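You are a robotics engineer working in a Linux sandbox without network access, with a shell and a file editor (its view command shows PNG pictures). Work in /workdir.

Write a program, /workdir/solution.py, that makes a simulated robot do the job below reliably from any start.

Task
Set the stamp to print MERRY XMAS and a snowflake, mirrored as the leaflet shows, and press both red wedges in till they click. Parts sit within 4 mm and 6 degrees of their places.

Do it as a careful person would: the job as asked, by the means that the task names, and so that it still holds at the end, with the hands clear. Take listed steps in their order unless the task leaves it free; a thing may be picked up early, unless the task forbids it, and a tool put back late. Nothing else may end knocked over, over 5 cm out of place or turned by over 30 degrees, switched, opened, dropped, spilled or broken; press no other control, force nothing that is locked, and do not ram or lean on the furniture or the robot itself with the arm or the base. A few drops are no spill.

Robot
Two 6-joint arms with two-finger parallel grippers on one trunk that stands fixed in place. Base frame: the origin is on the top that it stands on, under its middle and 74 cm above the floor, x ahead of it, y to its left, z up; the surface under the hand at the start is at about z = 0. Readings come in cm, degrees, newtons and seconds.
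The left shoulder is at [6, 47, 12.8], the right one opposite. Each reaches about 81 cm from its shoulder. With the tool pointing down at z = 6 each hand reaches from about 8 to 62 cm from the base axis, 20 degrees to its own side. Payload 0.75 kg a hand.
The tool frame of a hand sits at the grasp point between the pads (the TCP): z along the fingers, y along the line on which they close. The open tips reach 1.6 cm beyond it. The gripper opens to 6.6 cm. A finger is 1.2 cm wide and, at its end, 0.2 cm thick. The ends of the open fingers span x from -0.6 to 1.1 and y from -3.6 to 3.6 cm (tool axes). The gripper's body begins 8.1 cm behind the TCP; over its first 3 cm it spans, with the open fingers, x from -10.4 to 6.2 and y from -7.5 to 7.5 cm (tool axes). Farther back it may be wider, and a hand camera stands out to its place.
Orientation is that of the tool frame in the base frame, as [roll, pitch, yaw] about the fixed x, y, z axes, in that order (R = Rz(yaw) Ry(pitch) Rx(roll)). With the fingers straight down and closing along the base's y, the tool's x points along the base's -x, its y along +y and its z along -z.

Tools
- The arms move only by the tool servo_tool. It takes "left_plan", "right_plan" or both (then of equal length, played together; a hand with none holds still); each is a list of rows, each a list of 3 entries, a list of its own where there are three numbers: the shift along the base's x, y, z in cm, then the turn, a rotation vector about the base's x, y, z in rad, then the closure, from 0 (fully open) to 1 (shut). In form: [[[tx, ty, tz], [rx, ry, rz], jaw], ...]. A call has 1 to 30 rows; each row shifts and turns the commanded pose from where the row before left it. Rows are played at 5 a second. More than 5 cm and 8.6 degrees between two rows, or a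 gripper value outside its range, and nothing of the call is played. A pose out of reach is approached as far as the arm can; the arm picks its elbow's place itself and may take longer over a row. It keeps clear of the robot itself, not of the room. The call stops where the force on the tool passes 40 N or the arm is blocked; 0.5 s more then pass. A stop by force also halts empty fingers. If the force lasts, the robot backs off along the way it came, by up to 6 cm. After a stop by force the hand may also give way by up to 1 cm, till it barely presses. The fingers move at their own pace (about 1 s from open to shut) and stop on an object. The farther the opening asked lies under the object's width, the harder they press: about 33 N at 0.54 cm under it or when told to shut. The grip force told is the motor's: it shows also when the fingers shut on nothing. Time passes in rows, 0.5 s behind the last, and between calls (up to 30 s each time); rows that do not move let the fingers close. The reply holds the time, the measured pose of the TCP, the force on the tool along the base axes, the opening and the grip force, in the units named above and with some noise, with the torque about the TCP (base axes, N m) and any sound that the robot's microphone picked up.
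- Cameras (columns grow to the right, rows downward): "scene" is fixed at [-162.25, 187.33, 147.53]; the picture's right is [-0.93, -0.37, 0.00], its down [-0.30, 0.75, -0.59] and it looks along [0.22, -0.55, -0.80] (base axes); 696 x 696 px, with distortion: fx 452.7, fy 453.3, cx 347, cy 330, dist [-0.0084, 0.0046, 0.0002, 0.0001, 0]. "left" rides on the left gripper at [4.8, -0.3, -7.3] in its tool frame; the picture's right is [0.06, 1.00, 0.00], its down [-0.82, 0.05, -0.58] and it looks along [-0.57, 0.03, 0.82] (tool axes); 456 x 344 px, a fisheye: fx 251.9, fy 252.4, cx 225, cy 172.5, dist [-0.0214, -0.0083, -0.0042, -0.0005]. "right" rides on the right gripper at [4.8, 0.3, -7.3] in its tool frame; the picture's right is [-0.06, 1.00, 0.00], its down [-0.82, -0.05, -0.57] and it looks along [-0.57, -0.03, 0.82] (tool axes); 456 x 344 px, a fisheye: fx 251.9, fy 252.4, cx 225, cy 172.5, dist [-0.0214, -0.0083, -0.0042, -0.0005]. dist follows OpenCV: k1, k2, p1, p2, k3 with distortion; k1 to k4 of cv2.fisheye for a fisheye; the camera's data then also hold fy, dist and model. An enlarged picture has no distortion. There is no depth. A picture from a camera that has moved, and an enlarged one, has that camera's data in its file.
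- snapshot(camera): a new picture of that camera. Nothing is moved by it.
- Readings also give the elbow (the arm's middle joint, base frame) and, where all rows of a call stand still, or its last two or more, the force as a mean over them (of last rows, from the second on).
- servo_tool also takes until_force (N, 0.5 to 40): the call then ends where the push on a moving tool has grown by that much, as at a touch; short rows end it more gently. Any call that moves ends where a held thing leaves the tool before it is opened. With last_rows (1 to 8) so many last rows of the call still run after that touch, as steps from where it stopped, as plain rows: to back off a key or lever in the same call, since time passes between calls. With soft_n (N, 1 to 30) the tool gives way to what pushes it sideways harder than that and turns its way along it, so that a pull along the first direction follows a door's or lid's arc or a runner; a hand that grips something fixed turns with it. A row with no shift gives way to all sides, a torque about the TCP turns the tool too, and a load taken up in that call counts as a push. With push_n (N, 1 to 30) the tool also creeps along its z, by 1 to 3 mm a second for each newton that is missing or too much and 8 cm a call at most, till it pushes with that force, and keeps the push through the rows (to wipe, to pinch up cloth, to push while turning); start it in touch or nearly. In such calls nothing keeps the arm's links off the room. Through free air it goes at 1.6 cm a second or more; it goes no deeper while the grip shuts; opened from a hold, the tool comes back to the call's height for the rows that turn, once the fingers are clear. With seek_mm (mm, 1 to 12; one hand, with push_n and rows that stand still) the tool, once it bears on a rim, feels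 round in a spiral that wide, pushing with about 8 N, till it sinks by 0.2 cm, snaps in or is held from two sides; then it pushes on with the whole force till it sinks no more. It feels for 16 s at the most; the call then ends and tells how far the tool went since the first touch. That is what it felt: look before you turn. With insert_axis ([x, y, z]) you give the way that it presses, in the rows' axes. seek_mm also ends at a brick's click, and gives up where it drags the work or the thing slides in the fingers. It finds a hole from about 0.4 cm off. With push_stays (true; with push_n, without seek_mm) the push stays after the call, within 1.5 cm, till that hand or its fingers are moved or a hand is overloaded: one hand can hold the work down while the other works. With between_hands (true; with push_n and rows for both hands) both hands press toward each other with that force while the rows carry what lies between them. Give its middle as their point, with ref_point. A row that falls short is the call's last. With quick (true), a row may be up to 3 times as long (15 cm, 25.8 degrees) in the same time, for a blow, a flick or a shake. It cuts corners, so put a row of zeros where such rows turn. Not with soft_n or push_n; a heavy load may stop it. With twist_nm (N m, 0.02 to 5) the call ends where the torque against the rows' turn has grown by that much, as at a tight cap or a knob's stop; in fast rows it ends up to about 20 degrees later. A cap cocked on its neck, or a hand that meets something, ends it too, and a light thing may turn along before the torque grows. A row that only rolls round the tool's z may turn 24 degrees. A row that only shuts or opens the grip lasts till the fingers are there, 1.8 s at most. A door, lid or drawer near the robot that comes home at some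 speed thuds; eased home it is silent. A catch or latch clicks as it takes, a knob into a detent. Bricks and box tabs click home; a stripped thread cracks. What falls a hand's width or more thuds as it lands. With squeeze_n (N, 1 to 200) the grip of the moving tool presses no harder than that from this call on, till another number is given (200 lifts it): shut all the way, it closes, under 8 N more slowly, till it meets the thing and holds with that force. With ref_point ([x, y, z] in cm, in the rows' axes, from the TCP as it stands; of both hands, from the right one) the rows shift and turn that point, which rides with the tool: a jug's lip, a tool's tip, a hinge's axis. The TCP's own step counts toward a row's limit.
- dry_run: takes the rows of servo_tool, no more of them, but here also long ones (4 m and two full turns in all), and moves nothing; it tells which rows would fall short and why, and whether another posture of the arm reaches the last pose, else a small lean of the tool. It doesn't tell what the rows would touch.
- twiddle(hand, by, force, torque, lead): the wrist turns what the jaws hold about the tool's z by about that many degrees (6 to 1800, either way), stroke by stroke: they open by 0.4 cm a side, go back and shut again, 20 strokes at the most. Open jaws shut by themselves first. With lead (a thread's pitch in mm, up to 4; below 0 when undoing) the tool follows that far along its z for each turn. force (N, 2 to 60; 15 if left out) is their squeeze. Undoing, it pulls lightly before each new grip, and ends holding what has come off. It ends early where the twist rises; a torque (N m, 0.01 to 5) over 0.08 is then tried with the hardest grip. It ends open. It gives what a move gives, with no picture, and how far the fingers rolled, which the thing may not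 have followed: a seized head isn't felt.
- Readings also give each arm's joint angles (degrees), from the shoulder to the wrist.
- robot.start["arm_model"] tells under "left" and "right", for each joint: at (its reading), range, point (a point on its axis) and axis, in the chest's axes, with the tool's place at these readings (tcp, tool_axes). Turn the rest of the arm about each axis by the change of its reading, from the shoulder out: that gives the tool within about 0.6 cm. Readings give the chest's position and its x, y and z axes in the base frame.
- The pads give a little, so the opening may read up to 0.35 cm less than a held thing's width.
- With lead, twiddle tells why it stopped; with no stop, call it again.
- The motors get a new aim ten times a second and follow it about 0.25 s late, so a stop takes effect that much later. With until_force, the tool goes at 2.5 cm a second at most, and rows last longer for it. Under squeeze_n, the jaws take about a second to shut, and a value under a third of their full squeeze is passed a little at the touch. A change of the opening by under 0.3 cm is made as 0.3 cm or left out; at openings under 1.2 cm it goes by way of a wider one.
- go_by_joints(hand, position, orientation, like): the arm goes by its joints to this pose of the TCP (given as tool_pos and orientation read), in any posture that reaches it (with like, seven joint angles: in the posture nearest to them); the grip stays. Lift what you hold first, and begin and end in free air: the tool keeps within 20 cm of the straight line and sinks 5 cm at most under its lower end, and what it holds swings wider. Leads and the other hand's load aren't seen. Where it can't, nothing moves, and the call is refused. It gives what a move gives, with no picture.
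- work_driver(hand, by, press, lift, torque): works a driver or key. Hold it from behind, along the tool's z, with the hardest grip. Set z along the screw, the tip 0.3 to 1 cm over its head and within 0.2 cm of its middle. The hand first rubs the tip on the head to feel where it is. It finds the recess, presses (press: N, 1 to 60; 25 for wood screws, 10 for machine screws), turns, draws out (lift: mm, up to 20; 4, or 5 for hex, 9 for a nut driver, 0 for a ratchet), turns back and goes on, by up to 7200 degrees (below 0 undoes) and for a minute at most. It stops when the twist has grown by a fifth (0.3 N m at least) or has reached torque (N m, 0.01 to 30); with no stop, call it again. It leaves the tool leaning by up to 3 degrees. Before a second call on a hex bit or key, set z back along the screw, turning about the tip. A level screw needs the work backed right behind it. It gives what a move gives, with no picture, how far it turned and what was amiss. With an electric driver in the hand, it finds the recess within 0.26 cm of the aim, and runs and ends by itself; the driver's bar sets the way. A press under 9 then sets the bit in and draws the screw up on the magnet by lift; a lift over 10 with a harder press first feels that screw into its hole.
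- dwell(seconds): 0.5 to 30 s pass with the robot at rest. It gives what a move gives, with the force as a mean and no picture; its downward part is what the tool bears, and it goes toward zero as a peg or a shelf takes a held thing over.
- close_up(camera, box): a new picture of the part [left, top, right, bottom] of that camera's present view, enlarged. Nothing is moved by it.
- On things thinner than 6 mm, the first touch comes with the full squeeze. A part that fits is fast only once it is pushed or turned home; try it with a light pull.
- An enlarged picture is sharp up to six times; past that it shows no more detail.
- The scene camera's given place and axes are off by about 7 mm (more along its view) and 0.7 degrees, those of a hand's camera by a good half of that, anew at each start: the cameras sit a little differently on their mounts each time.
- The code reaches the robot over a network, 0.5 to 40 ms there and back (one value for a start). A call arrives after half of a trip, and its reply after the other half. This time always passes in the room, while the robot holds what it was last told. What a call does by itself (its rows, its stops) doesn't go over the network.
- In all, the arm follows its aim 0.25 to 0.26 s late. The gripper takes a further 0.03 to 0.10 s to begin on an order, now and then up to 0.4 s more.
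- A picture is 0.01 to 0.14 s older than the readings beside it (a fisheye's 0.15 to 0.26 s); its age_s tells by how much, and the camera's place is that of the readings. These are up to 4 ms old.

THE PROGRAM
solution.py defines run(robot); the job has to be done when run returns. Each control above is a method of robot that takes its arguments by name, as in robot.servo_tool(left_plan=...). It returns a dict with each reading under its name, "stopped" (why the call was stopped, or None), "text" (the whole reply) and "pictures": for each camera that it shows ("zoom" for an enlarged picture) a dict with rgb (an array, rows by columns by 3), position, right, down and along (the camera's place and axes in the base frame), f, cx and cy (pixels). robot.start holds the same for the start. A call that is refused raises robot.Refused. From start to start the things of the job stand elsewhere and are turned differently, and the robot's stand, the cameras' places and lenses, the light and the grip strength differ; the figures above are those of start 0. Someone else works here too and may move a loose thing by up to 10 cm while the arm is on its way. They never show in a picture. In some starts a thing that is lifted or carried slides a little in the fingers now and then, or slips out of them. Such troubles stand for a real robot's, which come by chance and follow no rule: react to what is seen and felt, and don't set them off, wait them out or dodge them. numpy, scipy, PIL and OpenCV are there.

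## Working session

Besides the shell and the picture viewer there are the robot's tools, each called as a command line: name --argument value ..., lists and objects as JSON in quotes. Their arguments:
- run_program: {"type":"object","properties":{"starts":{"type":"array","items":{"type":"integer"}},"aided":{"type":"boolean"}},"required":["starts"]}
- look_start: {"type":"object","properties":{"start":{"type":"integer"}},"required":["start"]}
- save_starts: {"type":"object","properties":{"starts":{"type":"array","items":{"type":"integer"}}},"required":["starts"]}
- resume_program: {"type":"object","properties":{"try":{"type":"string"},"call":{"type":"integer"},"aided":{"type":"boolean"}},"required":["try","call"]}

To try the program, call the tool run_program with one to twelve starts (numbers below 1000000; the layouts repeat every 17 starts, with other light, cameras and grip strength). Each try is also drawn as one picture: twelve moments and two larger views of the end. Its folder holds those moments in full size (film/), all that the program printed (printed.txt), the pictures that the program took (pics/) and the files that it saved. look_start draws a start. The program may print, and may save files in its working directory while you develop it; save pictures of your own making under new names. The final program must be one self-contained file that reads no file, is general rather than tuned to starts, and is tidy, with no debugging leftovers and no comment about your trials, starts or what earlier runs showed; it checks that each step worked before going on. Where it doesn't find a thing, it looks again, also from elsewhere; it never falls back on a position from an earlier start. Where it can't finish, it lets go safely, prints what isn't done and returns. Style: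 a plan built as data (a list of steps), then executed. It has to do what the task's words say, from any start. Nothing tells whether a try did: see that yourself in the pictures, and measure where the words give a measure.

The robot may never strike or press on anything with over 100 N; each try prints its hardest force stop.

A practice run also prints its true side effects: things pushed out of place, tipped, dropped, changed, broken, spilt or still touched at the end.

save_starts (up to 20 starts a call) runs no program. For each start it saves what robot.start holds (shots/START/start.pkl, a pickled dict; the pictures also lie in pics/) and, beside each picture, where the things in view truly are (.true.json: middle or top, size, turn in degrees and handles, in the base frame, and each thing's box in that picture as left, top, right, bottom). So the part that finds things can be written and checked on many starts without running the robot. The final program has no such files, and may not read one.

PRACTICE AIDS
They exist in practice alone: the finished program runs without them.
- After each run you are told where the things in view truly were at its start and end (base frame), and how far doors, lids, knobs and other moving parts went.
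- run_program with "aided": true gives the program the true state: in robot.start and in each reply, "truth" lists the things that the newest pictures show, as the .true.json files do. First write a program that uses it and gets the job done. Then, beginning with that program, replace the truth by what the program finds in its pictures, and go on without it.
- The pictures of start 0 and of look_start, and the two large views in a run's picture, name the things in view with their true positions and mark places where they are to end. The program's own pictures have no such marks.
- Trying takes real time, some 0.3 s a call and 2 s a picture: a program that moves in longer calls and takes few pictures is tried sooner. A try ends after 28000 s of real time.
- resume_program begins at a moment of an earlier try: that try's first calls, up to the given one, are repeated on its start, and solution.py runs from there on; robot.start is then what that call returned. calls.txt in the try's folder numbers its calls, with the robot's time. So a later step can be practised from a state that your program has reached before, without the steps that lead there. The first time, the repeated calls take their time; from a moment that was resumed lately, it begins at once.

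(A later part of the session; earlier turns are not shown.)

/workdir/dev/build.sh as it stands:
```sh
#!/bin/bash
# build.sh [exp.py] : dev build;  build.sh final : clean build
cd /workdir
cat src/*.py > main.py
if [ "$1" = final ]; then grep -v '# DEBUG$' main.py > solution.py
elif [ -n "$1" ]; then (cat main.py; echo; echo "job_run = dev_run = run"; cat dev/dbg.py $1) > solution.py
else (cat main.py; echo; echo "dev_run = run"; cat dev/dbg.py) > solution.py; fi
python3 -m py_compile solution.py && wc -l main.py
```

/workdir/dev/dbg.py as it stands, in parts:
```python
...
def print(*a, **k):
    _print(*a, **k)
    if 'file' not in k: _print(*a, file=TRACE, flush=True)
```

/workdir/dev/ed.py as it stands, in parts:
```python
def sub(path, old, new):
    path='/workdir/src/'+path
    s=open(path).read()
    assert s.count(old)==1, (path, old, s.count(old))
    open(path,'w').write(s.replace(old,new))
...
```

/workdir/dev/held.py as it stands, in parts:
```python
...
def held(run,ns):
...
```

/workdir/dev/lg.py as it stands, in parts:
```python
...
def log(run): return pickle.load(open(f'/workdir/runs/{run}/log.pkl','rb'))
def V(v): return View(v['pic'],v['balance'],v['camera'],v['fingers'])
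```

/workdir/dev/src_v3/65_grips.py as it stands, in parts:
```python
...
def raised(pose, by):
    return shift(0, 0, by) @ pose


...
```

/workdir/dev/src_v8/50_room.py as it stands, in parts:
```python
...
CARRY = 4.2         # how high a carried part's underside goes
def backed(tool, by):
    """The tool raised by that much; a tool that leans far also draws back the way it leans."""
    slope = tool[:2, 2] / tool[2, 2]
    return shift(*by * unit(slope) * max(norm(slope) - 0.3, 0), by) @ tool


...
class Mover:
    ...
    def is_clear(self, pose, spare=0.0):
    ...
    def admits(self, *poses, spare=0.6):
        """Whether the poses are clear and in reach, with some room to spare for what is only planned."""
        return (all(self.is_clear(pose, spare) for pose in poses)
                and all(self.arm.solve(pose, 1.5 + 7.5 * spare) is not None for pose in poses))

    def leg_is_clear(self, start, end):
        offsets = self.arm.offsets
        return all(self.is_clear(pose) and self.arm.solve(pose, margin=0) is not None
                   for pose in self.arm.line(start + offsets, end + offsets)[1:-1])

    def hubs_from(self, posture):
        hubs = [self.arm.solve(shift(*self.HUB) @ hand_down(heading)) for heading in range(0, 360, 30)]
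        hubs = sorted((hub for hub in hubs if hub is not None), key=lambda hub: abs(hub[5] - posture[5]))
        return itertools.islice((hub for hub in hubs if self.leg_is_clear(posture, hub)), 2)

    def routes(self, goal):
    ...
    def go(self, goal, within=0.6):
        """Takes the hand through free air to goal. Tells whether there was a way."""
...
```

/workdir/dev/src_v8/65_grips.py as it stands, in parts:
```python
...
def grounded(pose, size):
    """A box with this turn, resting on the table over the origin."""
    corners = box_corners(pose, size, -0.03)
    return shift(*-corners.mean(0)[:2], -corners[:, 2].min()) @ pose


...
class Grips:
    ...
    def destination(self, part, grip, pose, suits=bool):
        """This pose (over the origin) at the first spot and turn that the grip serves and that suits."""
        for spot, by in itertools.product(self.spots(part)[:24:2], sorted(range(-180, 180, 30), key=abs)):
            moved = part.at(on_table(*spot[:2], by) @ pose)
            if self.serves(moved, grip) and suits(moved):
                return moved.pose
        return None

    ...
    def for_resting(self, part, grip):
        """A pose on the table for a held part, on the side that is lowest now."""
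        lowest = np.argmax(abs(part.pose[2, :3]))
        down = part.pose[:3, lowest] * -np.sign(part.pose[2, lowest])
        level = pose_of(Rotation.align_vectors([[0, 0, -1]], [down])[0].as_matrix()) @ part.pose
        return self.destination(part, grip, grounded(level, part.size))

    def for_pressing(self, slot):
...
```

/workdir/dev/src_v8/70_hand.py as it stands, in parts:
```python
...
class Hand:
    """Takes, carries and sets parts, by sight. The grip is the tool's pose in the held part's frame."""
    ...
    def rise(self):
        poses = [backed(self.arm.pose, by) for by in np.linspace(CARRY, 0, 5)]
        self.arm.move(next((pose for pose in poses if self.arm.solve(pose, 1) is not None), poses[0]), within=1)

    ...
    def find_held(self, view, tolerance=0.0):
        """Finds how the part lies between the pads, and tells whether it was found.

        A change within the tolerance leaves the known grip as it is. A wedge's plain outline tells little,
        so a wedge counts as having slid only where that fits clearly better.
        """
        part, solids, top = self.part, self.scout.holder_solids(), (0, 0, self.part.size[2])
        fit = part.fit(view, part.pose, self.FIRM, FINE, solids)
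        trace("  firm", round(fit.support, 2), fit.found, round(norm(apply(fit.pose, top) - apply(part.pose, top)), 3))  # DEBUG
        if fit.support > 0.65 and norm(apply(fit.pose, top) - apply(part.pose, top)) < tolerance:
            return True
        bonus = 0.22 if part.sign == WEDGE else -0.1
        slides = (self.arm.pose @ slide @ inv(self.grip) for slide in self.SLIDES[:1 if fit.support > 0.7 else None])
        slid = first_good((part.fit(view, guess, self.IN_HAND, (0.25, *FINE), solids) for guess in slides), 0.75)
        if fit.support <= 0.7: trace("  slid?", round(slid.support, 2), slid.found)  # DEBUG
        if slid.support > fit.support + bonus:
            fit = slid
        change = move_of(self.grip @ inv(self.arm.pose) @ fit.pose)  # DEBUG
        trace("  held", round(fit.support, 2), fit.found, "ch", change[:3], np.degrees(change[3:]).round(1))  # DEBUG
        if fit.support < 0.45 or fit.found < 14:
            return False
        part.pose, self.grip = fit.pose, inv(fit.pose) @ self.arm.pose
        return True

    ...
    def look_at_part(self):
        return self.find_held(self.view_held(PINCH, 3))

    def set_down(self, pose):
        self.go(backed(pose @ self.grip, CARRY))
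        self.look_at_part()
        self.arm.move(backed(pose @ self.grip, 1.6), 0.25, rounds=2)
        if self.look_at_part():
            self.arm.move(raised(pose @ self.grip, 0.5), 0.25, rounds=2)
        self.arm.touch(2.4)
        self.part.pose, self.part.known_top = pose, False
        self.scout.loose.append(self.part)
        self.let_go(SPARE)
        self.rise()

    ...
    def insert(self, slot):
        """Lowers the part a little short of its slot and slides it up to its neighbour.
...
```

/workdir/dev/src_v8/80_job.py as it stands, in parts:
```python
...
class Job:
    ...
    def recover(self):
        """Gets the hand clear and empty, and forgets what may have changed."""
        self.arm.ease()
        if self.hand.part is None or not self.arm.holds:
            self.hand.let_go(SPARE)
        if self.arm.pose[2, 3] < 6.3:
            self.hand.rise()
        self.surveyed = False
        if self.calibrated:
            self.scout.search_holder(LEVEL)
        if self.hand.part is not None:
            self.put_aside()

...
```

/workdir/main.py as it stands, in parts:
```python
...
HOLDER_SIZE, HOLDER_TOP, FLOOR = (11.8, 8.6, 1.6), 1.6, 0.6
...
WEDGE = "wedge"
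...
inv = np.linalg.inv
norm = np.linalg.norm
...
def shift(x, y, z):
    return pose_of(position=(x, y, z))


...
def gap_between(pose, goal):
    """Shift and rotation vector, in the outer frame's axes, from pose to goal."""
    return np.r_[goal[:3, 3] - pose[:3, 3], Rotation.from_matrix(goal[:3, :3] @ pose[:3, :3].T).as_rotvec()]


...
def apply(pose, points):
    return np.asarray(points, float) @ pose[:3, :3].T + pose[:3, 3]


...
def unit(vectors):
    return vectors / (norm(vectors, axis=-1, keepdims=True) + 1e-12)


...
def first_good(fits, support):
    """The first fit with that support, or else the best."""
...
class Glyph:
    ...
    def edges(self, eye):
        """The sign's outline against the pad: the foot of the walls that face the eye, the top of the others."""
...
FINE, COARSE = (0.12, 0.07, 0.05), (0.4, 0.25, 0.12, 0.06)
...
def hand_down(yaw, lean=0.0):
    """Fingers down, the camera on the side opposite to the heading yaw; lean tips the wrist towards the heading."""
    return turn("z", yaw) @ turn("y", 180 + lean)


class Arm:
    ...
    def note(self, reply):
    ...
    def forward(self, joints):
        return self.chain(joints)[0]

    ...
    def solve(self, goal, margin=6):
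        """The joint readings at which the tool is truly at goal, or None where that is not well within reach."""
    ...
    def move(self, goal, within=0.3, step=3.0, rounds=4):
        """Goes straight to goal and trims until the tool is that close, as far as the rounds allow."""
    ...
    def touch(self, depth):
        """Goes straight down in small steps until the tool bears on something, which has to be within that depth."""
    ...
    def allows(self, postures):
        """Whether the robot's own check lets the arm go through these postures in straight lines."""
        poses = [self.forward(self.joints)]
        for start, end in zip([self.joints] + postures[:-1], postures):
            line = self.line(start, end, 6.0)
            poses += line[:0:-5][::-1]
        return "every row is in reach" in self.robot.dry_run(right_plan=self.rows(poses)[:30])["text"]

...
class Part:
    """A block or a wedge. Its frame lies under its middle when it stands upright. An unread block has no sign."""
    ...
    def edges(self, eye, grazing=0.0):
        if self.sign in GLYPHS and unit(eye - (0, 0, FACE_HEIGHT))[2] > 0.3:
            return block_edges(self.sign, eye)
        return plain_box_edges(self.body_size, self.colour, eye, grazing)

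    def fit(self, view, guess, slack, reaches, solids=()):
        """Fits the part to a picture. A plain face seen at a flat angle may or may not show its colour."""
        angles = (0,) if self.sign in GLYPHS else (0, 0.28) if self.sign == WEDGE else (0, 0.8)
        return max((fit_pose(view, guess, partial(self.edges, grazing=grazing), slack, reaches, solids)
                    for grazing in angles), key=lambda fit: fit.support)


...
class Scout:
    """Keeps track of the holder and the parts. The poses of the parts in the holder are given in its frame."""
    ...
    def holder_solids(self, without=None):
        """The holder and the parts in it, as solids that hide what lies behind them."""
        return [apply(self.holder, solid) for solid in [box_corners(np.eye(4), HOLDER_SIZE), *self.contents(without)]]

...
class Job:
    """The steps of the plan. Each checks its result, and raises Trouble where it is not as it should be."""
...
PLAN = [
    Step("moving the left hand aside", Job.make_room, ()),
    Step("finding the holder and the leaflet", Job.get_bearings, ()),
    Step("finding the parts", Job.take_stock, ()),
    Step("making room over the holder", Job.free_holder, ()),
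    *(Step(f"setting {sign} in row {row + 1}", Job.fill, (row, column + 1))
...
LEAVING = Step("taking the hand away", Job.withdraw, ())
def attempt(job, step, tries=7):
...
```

View /workdir/dev/a.png

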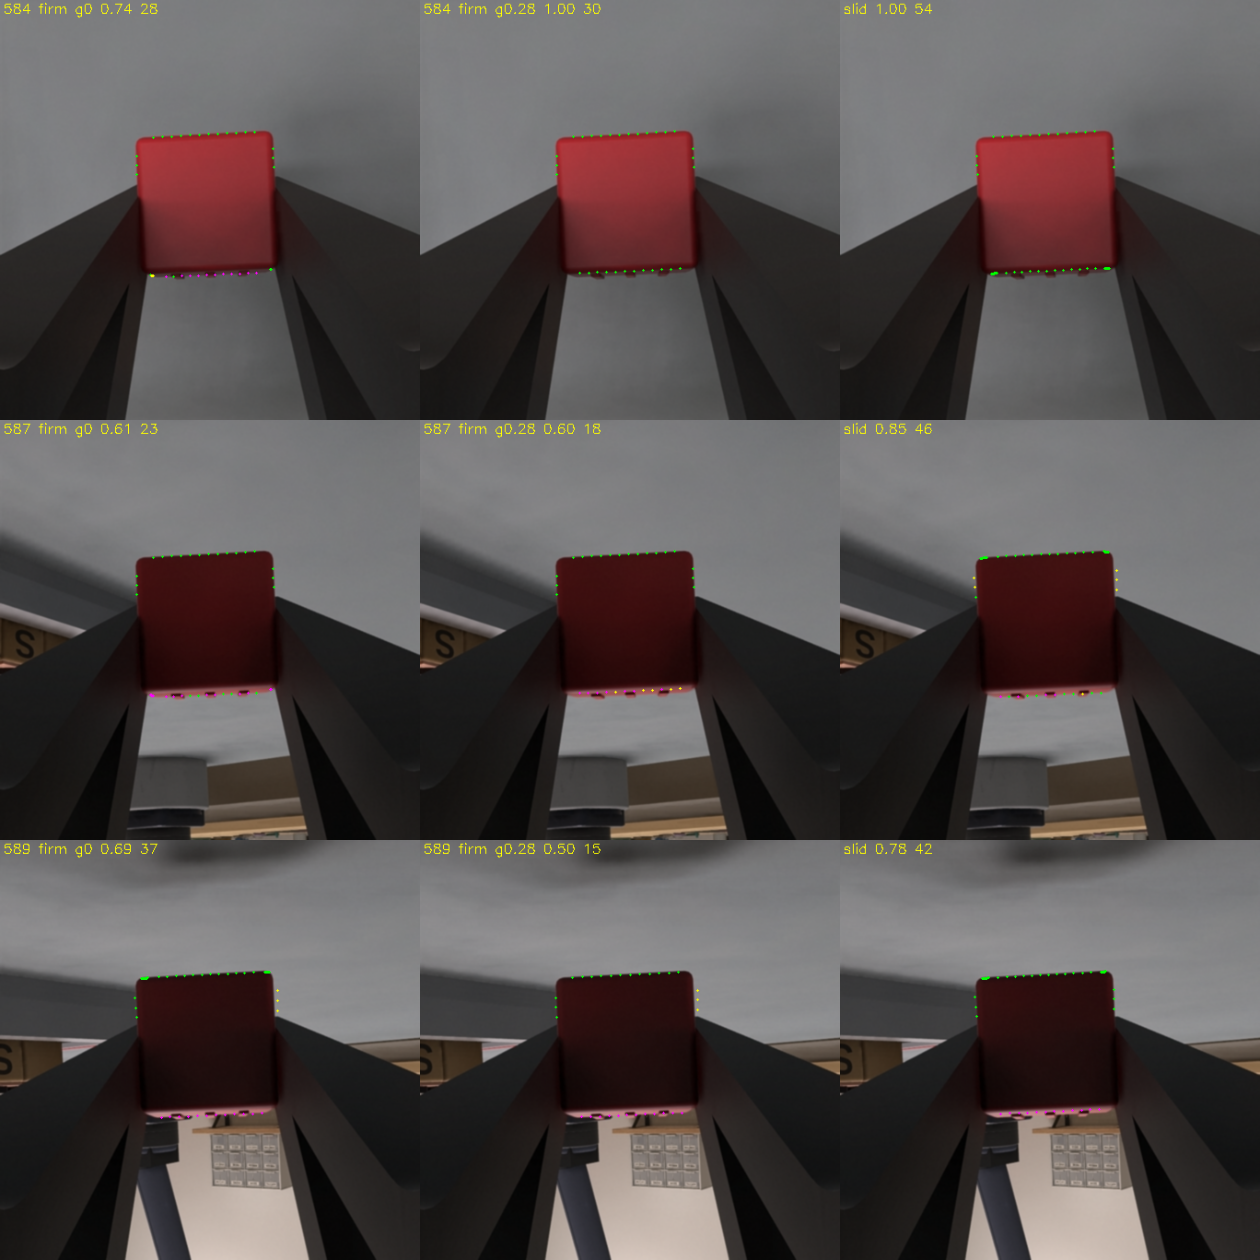

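```bash
cd /workdir && ls runs/*/log.pkl | wc -l; ls runs/*/log.pkl | sed 's/_start.*//' | uniq -c | tr '\n' ';'; nproc; grep -n "trace" src/70_hand.py; cat > dev/heldr.py <<'E'
import sys,glob; sys.path.insert(0,'/workdir/dev')
from lg import *
from multiprocessing import Pool
cv2.setNumThreads(1)
G=Part.edges.__globals__
old=G['plain_box_edges']
def thinned(size,kind,eye,grazing=0.0):
    e=old(size,kind,eye,grazing).reshape(-1,12,10); out=[]
    for side in e:
        s=norm(np.cross(unit(eye-side[:,:3].mean(0)),side[0,3:6]))
        n=min(12,int(round(16*s)))
        out.append(side[np.round(np.linspace(0,11,n)).astype(int)])
    return np.vstack(out)
def decide(v,view):
    st=v['state']; p=Part(st['held'][0],v['pose']@inv(st['grip']))
    s=Scout.__new__(Scout); s.holder=st['holder']; s.placed=[Part(a,b) for a,b,_ in st['placed']]; s.loose=[]
    solids=s.holder_solids()
    f=p.fit(view,p.pose,Hand.FIRM,FINE,solids)
    g=first_good((p.fit(view,v['pose']@x@inv(st['grip']),Hand.IN_HAND,(0.25,*FINE),solids) for x in Hand.SLIDES[:1 if f.support>0.7 else None]),0.75)
    gap=gap_between(p.pose,g.pose)
    mid=apply(g.pose,(0,0,1))-apply(p.pose,(0,0,1))
    return (round(float(f.support),2),int(f.found),round(float(g.support),2),int(g.found),round(float(norm(mid)),2),round(float(np.degrees(norm(gap[3:])))))
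def one(d):
    try: L=pickle.load(open(d,'rb'))
    except Exception: return []
    res=[]
    for v in L['views']:
        st=v.get('state')
        if not st or not st['held'] or st['held'][0] not in (WEDGE,None) or 'view_held' not in v['who']: continue
        if st['holder'] is not None and 'look_at_holder' in v['who'] and apply(inv(st['holder']),(v['pose']@inv(st['grip']))[:3,3])[2]<HOLDER_TOP+0.12: continue
        view=V(v)
        G['plain_box_edges']=old; a=decide(v,view)
        G['plain_box_edges']=thinned; b=decide(v,view)
        res.append((d.split('/')[-2],v['n'],st['held'][0],v['who'][-3:-1],a,b))
    return res
if __name__=='__main__':
    ds=[d for d in sorted(glob.glob('/workdir/runs/*/log.pkl')) if int(d.split('/')[-2][:3])>=20]
    with Pool(4) as P: R=sum(P.map(one,ds,1),[])
    pickle.dump(R,open('/workdir/dev/heldr.pkl','wb')); print(len(R))
E
OMP_NUM_THREADS=1 OPENBLAS_NUM_THREADS=1 timeout 560 python3 dev/heldr.py
```

```text
116
      1 runs/005;      1 runs/006;      1 runs/007;      2 runs/008;      2 runs/009;      2 runs/010;      1 runs/011;      2 runs/012;      1 runs/013;      1 runs/014;      4 runs/015;      4 runs/016;      4 runs/017;      8 runs/020;      9 runs/021;      6 runs/022;     12 runs/023;     12 runs/024;      4 runs/025;      4 runs/026;      6 runs/027;      6 runs/028;      6 runs/029;      6 runs/030;     10 runs/037;      1 runs/039;2
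34:        trace("  loc", round(fit.support, 2), fit.found, gap_between(part.pose, fit.pose)[:3])  # DEBUG
47:        trace("  grip", self.arm.width, self.arm.reply["right_grasp_force"], gap_between(self.arm.pose, part.pose @ grip)[:3])  # DEBUG
63:        trace("  firm", round(fit.support, 2), fit.found, round(norm(apply(fit.pose, top) - apply(part.pose, top)), 3))  # DEBUG
69:        if fit.support <= 0.7: trace("  slid?", round(slid.support, 2), slid.found)  # DEBUG
73:        trace("  held", round(fit.support, 2), fit.found, "ch", change[:3], np.degrees(change[3:]).round(1))  # DEBUG
108:        trace("  pluck", self.arm.width, round(tool[2, 3], 2), opening, self.scout.holder[2, 3])  # DEBUG
127:        trace("        at", place[:3, 3], np.degrees(move_of(place)[3:]).round(1), "F", self.arm.reply["right_mean force"])  # DEBUG
156:            trace("  caught", gap[:3])  # DEBUG
1782
```

```bash
cd /workdir && cat > dev/heldr2.py <<'E'
import pickle,numpy as np,collections
R=pickle.load(open('/workdir/dev/heldr.pkl','rb'))
def dec(sign,r):
    f,fn,g,gn,d,ang=r; bonus=0.22 if sign=='wedge' else -0.1
    s,n,k=(g,gn,'slid') if g>f+bonus else (f,fn,'firm')
    if s<0.45 or n<14: return 'lost'
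    return 'firm' if k=='firm' else ('slid' if d>0.1 or ang>4 else 'same')
for sign in ('wedge',None):
    X=[r for r in R if r[2]==sign]
    print(sign,len(X),collections.Counter((dec(sign,r[4]),dec(sign,r[5])) for r in X))
    for k in (4,5): print(' firm support pct',np.percentile([r[k][0] for r in X],[1,5,10,25,50]),'found',np.percentile([r[k][1] for r in X],[1,5,10,25,50]))
    for r in X:
        a,b=dec(sign,r[4]),dec(sign,r[5])
        if sign=='wedge' and (a!='firm' or b!='firm'): print('  ',r[0],r[1],r[3][-1][:14],a,r[4],'|',b,r[5])
E
python3 dev/heldr2.py | cut -c1-170 | head -90
```

```text
wedge 1479 Counter({('firm', 'firm'): 1444, ('slid', 'slid'): 20, ('same', 'same'): 5, ('slid', 'firm'): 3, ('firm', 'same'): 3, ('slid', 'same'): 2, ('firm', 'lost'): 1,
 firm support pct [0.5  0.68 0.78 0.9  0.97] found [16.78 22.   25.   28.   31.  ]
 firm support pct [0.3212 0.68   0.768  0.885  0.97  ] found [12. 19. 22. 25. 28.]
   023_start35 539 look_at_part slid (0.0, 0, 1.0, 54, 0.15, 5) | slid (0.0, 0, 1.0, 32, 0.15, 6)
   023_start35 579 look_at_part slid (0.75, 24, 1.0, 33, 0.11, 1) | same (0.72, 21, 1.0, 29, 0.1, 1)
   023_start39 658 look_at_part slid (0.25, 8, 0.89, 31, 0.15, 0) | slid (0.0, 0, 0.87, 26, 0.14, 0)
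   024_start53 501 look_at_part slid (0.42, 25, 0.92, 55, 0.24, 0) | slid (0.27, 13, 0.9, 43, 0.23, 0)
   024_start64 479 look_at_part slid (0.0, 0, 0.8, 24, 0.2, 1) | slid (0.0, 0, 0.8, 24, 0.2, 1)
   026_start64 2048 look_at_holder firm (0.52, 17, 0.48, 27, 0.41, 16) | lost (0.45, 13, 0.41, 18, 0.76, 31)
   027_start51 1365 look_at_part slid (0.68, 19, 1.0, 40, 0.11, 1) | same (0.68, 19, 1.0, 30, 0.1, 1)
   027_start55 858 look_at_part slid (0.58, 19, 0.93, 26, 0.64, 13) | slid (0.63, 19, 0.93, 26, 0.64, 13)
   027_start62 776 look_at_part same (0.69, 22, 0.91, 32, 0.06, 1) | same (0.69, 22, 0.97, 32, 0.06, 1)
   027_start67 1537 look_at_part slid (0.61, 17, 0.85, 44, 0.29, 16) | firm (0.69, 20, 0.77, 23, 0.05, 0)
   027_start67 1636 look_at_part slid (0.5, 15, 0.89, 31, 0.15, 1) | slid (0.5, 15, 0.9, 28, 0.16, 1)
   028_start61 1553 look_at_part same (0.16, 5, 1.0, 29, 0.1, 0) | same (0.0, 0, 1.0, 27, 0.1, 0)
   028_start61 1869 look_at_part slid (0.29, 10, 1.0, 31, 0.13, 0) | slid (0.29, 10, 1.0, 31, 0.13, 0)
   028_start61 1908 look_at_part slid (0.25, 8, 0.91, 32, 0.22, 0) | slid (0.0, 0, 0.86, 25, 0.14, 1)
   028_start69 1798 look_at_part firm (0.6, 18, 0.82, 28, 0.06, 1) | same (0.62, 20, 0.9, 28, 0.06, 1)
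   028_start69 2017 look_at_part slid (0.25, 8, 1.0, 37, 0.25, 0) | slid (0.0, 0, 1.0, 31, 0.21, 1)
   028_start71 903 look_at_part slid (0.4, 24, 0.87, 52, 0.3, 0) | slid (0.25, 12, 0.83, 40, 0.3, 0)
   028_start71 1039 look_at_part slid (0.6, 18, 0.93, 28, 0.13, 0) | slid (0.6, 18, 0.93, 28, 0.13, 0)
   028_start71 1085 look_at_part slid (0.31, 11, 0.87, 34, 0.17, 1) | slid (0.0, 0, 0.84, 26, 0.16, 1)
   028_start71 1143 look_at_part slid (0.47, 21, 1.0, 48, 0.18, 1) | slid (0.29, 10, 1.0, 36, 0.18, 1)
   028_start71 1652 look_at_part same (0.6, 21, 1.0, 34, 0.09, 1) | same (0.6, 18, 1.0, 31, 0.09, 1)
   029_start73 1590 look_at_part slid (0.64, 21, 0.93, 26, 0.12, 0) | slid (0.59, 17, 0.97, 28, 0.14, 2)
   029_start73 1881 look_at_part same (0.68, 23, 0.97, 34, 0.09, 1) | same (0.63, 19, 0.97, 29, 0.09, 1)
   029_start74 1698 look_at_holder firm (0.77, 37, 0.77, 37, 0.02, 0) | slid (0.69, 25, 0.96, 23, 0.36, 12)
   029_start76 1217 look_at_part slid (0.33, 12, 1.0, 34, 0.13, 0) | slid (0.0, 0, 1.0, 30, 0.12, 0)
   029_start76 1485 look_at_part slid (0.67, 32, 1.0, 48, 0.17, 0) | slid (0.63, 24, 1.0, 38, 0.15, 0)
   029_start77 1371 look_at_part firm (1.0, 37, 1.0, 38, 0.1, 1) | same (0.18, 6, 1.0, 30, 0.1, 1)
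   030_start75 1227 look_at_part slid (0.5, 14, 1.0, 28, 0.23, 1) | slid (0.5, 14, 1.0, 28, 0.23, 1)
   030_start75 1305 look_at_part slid (0.5, 24, 1.0, 48, 0.22, 0) | slid (0.33, 12, 1.0, 36, 0.22, 0)
   030_start76 1382 look_at_part firm (1.0, 54, 1.0, 54, 0.08, 0) | same (0.19, 6, 1.0, 33, 0.08, 0)
   030_start78 1479 look_at_part slid (0.0, 0, 1.0, 50, 0.16, 4) | slid (0.0, 0, 1.0, 29, 0.17, 4)
   030_start78 1483 look_at_part slid (0.65, 17, 0.9, 37, 0.2, 4) | firm (0.65, 17, 0.86, 24, 0.17, 4)
   030_start80 1063 look_at_part slid (0.49, 23, 1.0, 48, 0.22, 0) | slid (0.33, 12, 1.0, 37, 0.22, 1)
   030_start80 1468 look_at_part same (0.66, 23, 1.0, 41, 0.09, 1) | same (0.61, 19, 1.0, 31, 0.09, 1)
   039_start307 587 look_at_part slid (0.61, 23, 0.85, 46, 0.22, 15) | firm (0.72, 23, 0.74, 23, 0.03, 0)
None 303 Counter({('same', 'same'): 255, ('slid', 'slid'): 20, ('same', 'slid'): 18, ('slid', 'same'): 10})
 firm support pct [0.5006 0.662  0.76   0.905  1.    ] found [19.  24.1 27.  31.5 34. ]
 firm support pct [0.4902 0.69   0.76   0.91   1.    ] found [17. 24. 26. 31. 33.]
```

```bash
cd /workdir && cat dev/ed.py && sed -n 52,100p src/70_hand.py && cat > /tmp/p.py <<'E'
import sys; sys.path.insert(0,'/workdir/dev')
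from ed import *
sub('70_hand.py', '''        poses = [backed(self.arm.pose, by) for by in np.linspace(CARRY, 0, 5)]
''', '''        """Lifts the hand, straight up where there is no room to draw it back."""
        lifted = backed if self.mover.is_clear(backed(self.arm.pose, CARRY)) else raised
        poses = [lifted(self.arm.pose, by) for by in np.linspace(CARRY, 0, 5)]
''')
sub('70_hand.py', '''        bonus = 0.22 if part.sign == WEDGE else -0.1
        slides = (self.arm.pose @ slide @ inv(self.grip) for slide in self.SLIDES[:1 if fit.support > 0.7 else None])
''', '''        bonus, near = (0.22, 0.55) if part.sign == WEDGE else (-0.1, 0.7)
        slides = (self.arm.pose @ slide @ inv(self.grip) for slide in self.SLIDES[:1 if fit.support > near else None])
''')
sub('70_hand.py', '''        self.go(backed(pose @ self.grip, CARRY))
        self.look_at_part()
        self.arm.move(backed(pose @ self.grip, 1.6), 0.25, rounds=2)
        if self.look_at_part():
            self.arm.move(raised(pose @ self.grip, 0.5), 0.25, rounds=2)
        self.arm.touch(2.4)
''', '''        """Lowers the part onto the table. The hand makes up for a slide in the fingers where it has room for that."""
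        def has_room():
            return self.mover.admits(pose @ self.grip, backed(pose @ self.grip, CARRY), spare=0)

        planned = pose @ self.grip
        self.go(backed(planned, CARRY))
        self.look_at_part()
        self.arm.move(backed(pose @ self.grip, 1.6) if has_room() else raised(planned, 1.6), 0.25, rounds=2)
        if self.look_at_part() and has_room():
            self.arm.move(raised(pose @ self.grip, 0.5), 0.25, rounds=2)
        self.arm.touch(2.4)
''')
sub('50_room.py', '''    def hubs_from(self, posture):
        hubs = [self.arm.solve(shift(*self.HUB) @ hand_down(heading)) for heading in range(0, 360, 30)]
        hubs = sorted((hub for hub in hubs if hub is not None), key=lambda hub: abs(hub[5] - posture[5]))
        return itertools.islice((hub for hub in hubs if self.leg_is_clear(posture, hub)), 2)
''', '''    def hubs_near(self, posture):
        """Postures with the hand in the open, those that need the least roll first."""
        hubs = [self.arm.solve(shift(*self.HUB) @ hand_down(heading)) for heading in range(0, 360, 30)]
        return sorted((hub for hub in hubs if hub is not None), key=lambda hub: abs(hub[5] - posture[5]))

    def hubs_from(self, posture):
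        return itertools.islice((hub for hub in self.hubs_near(posture) if self.leg_is_clear(posture, hub)), 2)

    def get_free(self):
        """Takes the hand straight into the open where it is so close to something that no route leads on."""
        if not list(self.hubs_from(self.arm.joints)):
            hub = next((hub for hub in self.hubs_near(self.arm.joints)[:3] if self.arm.allows([hub])), None)
            if hub is not None:
                self.arm.move(self.arm.forward(hub + self.arm.offsets), within=3)
''')
sub('80_job.py', '''            self.hand.rise()
        self.surveyed = False
''', '''            self.hand.rise()
        self.mover.get_free()
        self.surveyed = False
''')
sub('65_grips.py', '''        """A pose on the table for a held part, on the side that is lowest now."""''', '''        """A pose on the table for a held part: flat on the side that is lowest now, or else as it is held."""''')
sub('65_grips.py', '''        return self.destination(part, grip, grounded(level, part.size))
''', '''        poses = (self.destination(part, grip, grounded(pose, part.size)) for pose in (level, part.pose))
        return next((pose for pose in poses if pose is not None), None)
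''')
E
python3 /tmp/p.py && dev/build.sh && git diff --stat 2>/dev/null; diff -r dev/src_v8 src | grep -c '^[<>]'
```

```text
def sub(path, old, new):
    path='/workdir/src/'+path
    s=open(path).read()
    assert s.count(old)==1, (path, old, s.count(old))
    open(path,'w').write(s.replace(old,new))
def between(path, start, end, new):
    """replace from start (incl.) up to end (excl.); end None = to the file's end"""
    path='/workdir/src/'+path
    s=open(path).read()
    assert s.count(start)==1, (path, start, s.count(start))
    i=s.index(start); j=len(s) if end is None else s.index(end,i+1)
    open(path,'w').write(s[:i]+new+s[j:])
        self.rise()
        self.look_at_part()

    def find_held(self, view, tolerance=0.0):
        """Finds how the part lies between the pads, and tells whether it was found.

        A change within the tolerance leaves the known grip as it is. A wedge's plain outline tells little,
        so a wedge counts as having slid only where that fits clearly better.
        """
        part, solids, top = self.part, self.scout.holder_solids(), (0, 0, self.part.size[2])
        fit = part.fit(view, part.pose, self.FIRM, FINE, solids)
        trace("  firm", round(fit.support, 2), fit.found, round(norm(apply(fit.pose, top) - apply(part.pose, top)), 3))  # DEBUG
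        if fit.support > 0.65 and norm(apply(fit.pose, top) - apply(part.pose, top)) < tolerance:
            return True
        bonus = 0.22 if part.sign == WEDGE else -0.1
        slides = (self.arm.pose @ slide @ inv(self.grip) for slide in self.SLIDES[:1 if fit.support > 0.7 else None])
        slid = first_good((part.fit(view, guess, self.IN_HAND, (0.25, *FINE), solids) for guess in slides), 0.75)
        if fit.support <= 0.7: trace("  slid?", round(slid.support, 2), slid.found)  # DEBUG
        if slid.support > fit.support + bonus:
            fit = slid
        change = move_of(self.grip @ inv(self.arm.pose) @ fit.pose)  # DEBUG
        trace("  held", round(fit.support, 2), fit.found, "ch", change[:3], np.degrees(change[3:]).round(1))  # DEBUG
        if fit.support < 0.45 or fit.found < 14:
            return False
        part.pose, self.grip = fit.pose, inv(fit.pose) @ self.arm.pose
        return True

    def view_held(self, point, radius):
        """A picture of a point of the tool, with the held part put where the known grip has it."""
        if not self.arm.holds:
            raise Trouble("a part has slipped out")
        self.part.pose = self.arm.pose @ inv(self.grip)
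        return self.arm.zoom(apply(self.arm.pose, point), radius)

    def look_at_part(self):
        return self.find_held(self.view_held(PINCH, 3))

    def set_down(self, pose):
        self.go(backed(pose @ self.grip, CARRY))
        self.look_at_part()
        self.arm.move(backed(pose @ self.grip, 1.6), 0.25, rounds=2)
        if self.look_at_part():
            self.arm.move(raised(pose @ self.grip, 0.5), 0.25, rounds=2)
        self.arm.touch(2.4)
        self.part.pose, self.part.known_top = pose, False
        self.scout.loose.append(self.part)
        self.let_go(SPARE)
        self.rise()

1818 main.py
41
```

```bash
cd /workdir && cat > dev/e33.py <<'E'

def dev_run(robot):
    L = pickle.load(open('/workdir/runs/039_start307/log.pkl', 'rb')); st = L['views'][-1]['state']
    now = dict(robot.start); start = pickle.load(open('/workdir/shots/307/start.pkl', 'rb'))
    robot.start = start
    job = Job(robot); job.arm.note(now); job.arm.closure = 0.53
    job.arm.offsets, job.arm.mount = st['offsets'], st['mount']
    job.mover.leaflet, job.mover.margin, job.calibrated = st['leaflet'], 0.6, True
    job.scout.holder = job.home = st['holder']
    job.scout.placed = [Part(a, b) for a, b, _ in st['placed']]
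    job.clicked = {0}
    for step in PLAN[-3:] + [LEAVING]:
        print(step.what, attempt(job, step))
E
dev/build.sh dev/e33.py; grep -l "workdir/runs" dev/e*.py
```

```text
1818 main.py
dev/e33.py
```

save_starts --starts '[307]'

```text
shots/307: start.pkl, pics/000_scene.true.json, pics/000_right.true.json, pics/000_left.true.json
```

resume_program --try "039_start307" --call 607 --aided true

```text
start 307: the program ran to its end; ended at 814 s after 87 calls; force stops 0; side effects: none; picture: runs/041_start307/film.png
truly, at the start (base frame, cm): type holder middle [38.0, -21.6, 0.8], turned 1.0 degrees; letter m block middle [24.6, -9.4, 1.3], turned -174.0 degrees; letter e block middle [32.1, -13.2, 1.3], turned -124.0 degrees; letter r block middle [27.5, -2.5, 1.3], turned -5.0 degrees; letter r block middle [24.1, -23.6, 1.3], turned -174.0 degrees; letter y block middle [29.5, -54.3, 1.3], turned 107.0 degrees; letter x block middle [26.3, -30.0, 1.3], turned -68.0 degrees; letter m block middle [25.2, -34.2, 1.3], turned -68.0 degrees; letter a block middle [35.4, -40.4, 1.3], turned -159.0 degrees; letter s block middle [44.5, -4.5, 1.3], turned -74.0 degrees; snowflake block middle [35.9, -35.4, 1.3], turned -66.0 degrees; red wedge middle [40.6, -30.6, 0.7], turned 28.0 degrees; red wedge middle [18.4, -33.6, 0.7], turned 105.0 degrees; thick rainbow tag middle [40.5, 49.3, 2.3], turned -90.0 degrees; rainbow trimmings board middle [34.0, 46.0, 1.1], turned -90.0 degrees; sample card middle [43.5, 27.5, 0.5], turned -90.0 degrees
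truly, at the end (base frame, cm): type holder middle [38.0, -21.6, 0.8], turned 1.0 degrees; letter m block middle [40.4, -23.7, 1.9], turned 2.0 degrees; letter e block middle [40.3, -19.3, 1.9], turned 1.0 degrees; letter r block middle [37.2, -19.5, 1.9], turned 2.0 degrees; letter r block middle [38.8, -19.4, 1.9], turned 2.0 degrees; letter y block middle [35.6, -19.5, 1.9], turned 2.0 degrees; letter x block middle [42.0, -23.7, 1.9], turned -179.0 degrees; letter m block middle [41.9, -19.3, 1.9], turned 1.0 degrees; letter a block middle [38.9, -23.7, 1.9], turned 2.0 degrees; letter s block middle [37.3, -23.8, 1.9], turned -178.0 degrees; snowflake block middle [35.7, -23.9, 1.9], turned -178.0 degrees; red wedge middle [34.0, -23.9, 1.7], turned -178.0 degrees; red wedge middle [33.9, -19.5, 1.7], turned 2.0 degrees; thick rainbow tag middle [40.5, 49.3, 2.3], turned -90.0 degrees; rainbow trimmings board middle [34.0, 46.0, 1.1], turned -90.0 degrees; sample card middle [43.5, 27.5, 0.5], turned -90.0 degrees
While setting the wedge in row 2: the part is nowhere to be seen.
   at call 1
setting the wedge in row 2 True
pressing the wedge in row 2 till it clicks True
checking the stamp True
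taking the hand away True
time 813.8 calls 87 pics 25 cpu 29
```

```bash
cd /workdir && cp -r src dev/src_v9 && dev/build.sh final && awk 'length>125' solution.py | head -3; grep -c -i -E "trace|truth|DEBUG|pickle|open\(" solution.py; python3 -m pyflakes solution.py 2>/dev/null | head; md5sum solution.py
```

```text
1818 main.py
0
4f99a3580d62448cca6d060d2201b0c3  solution.py
```

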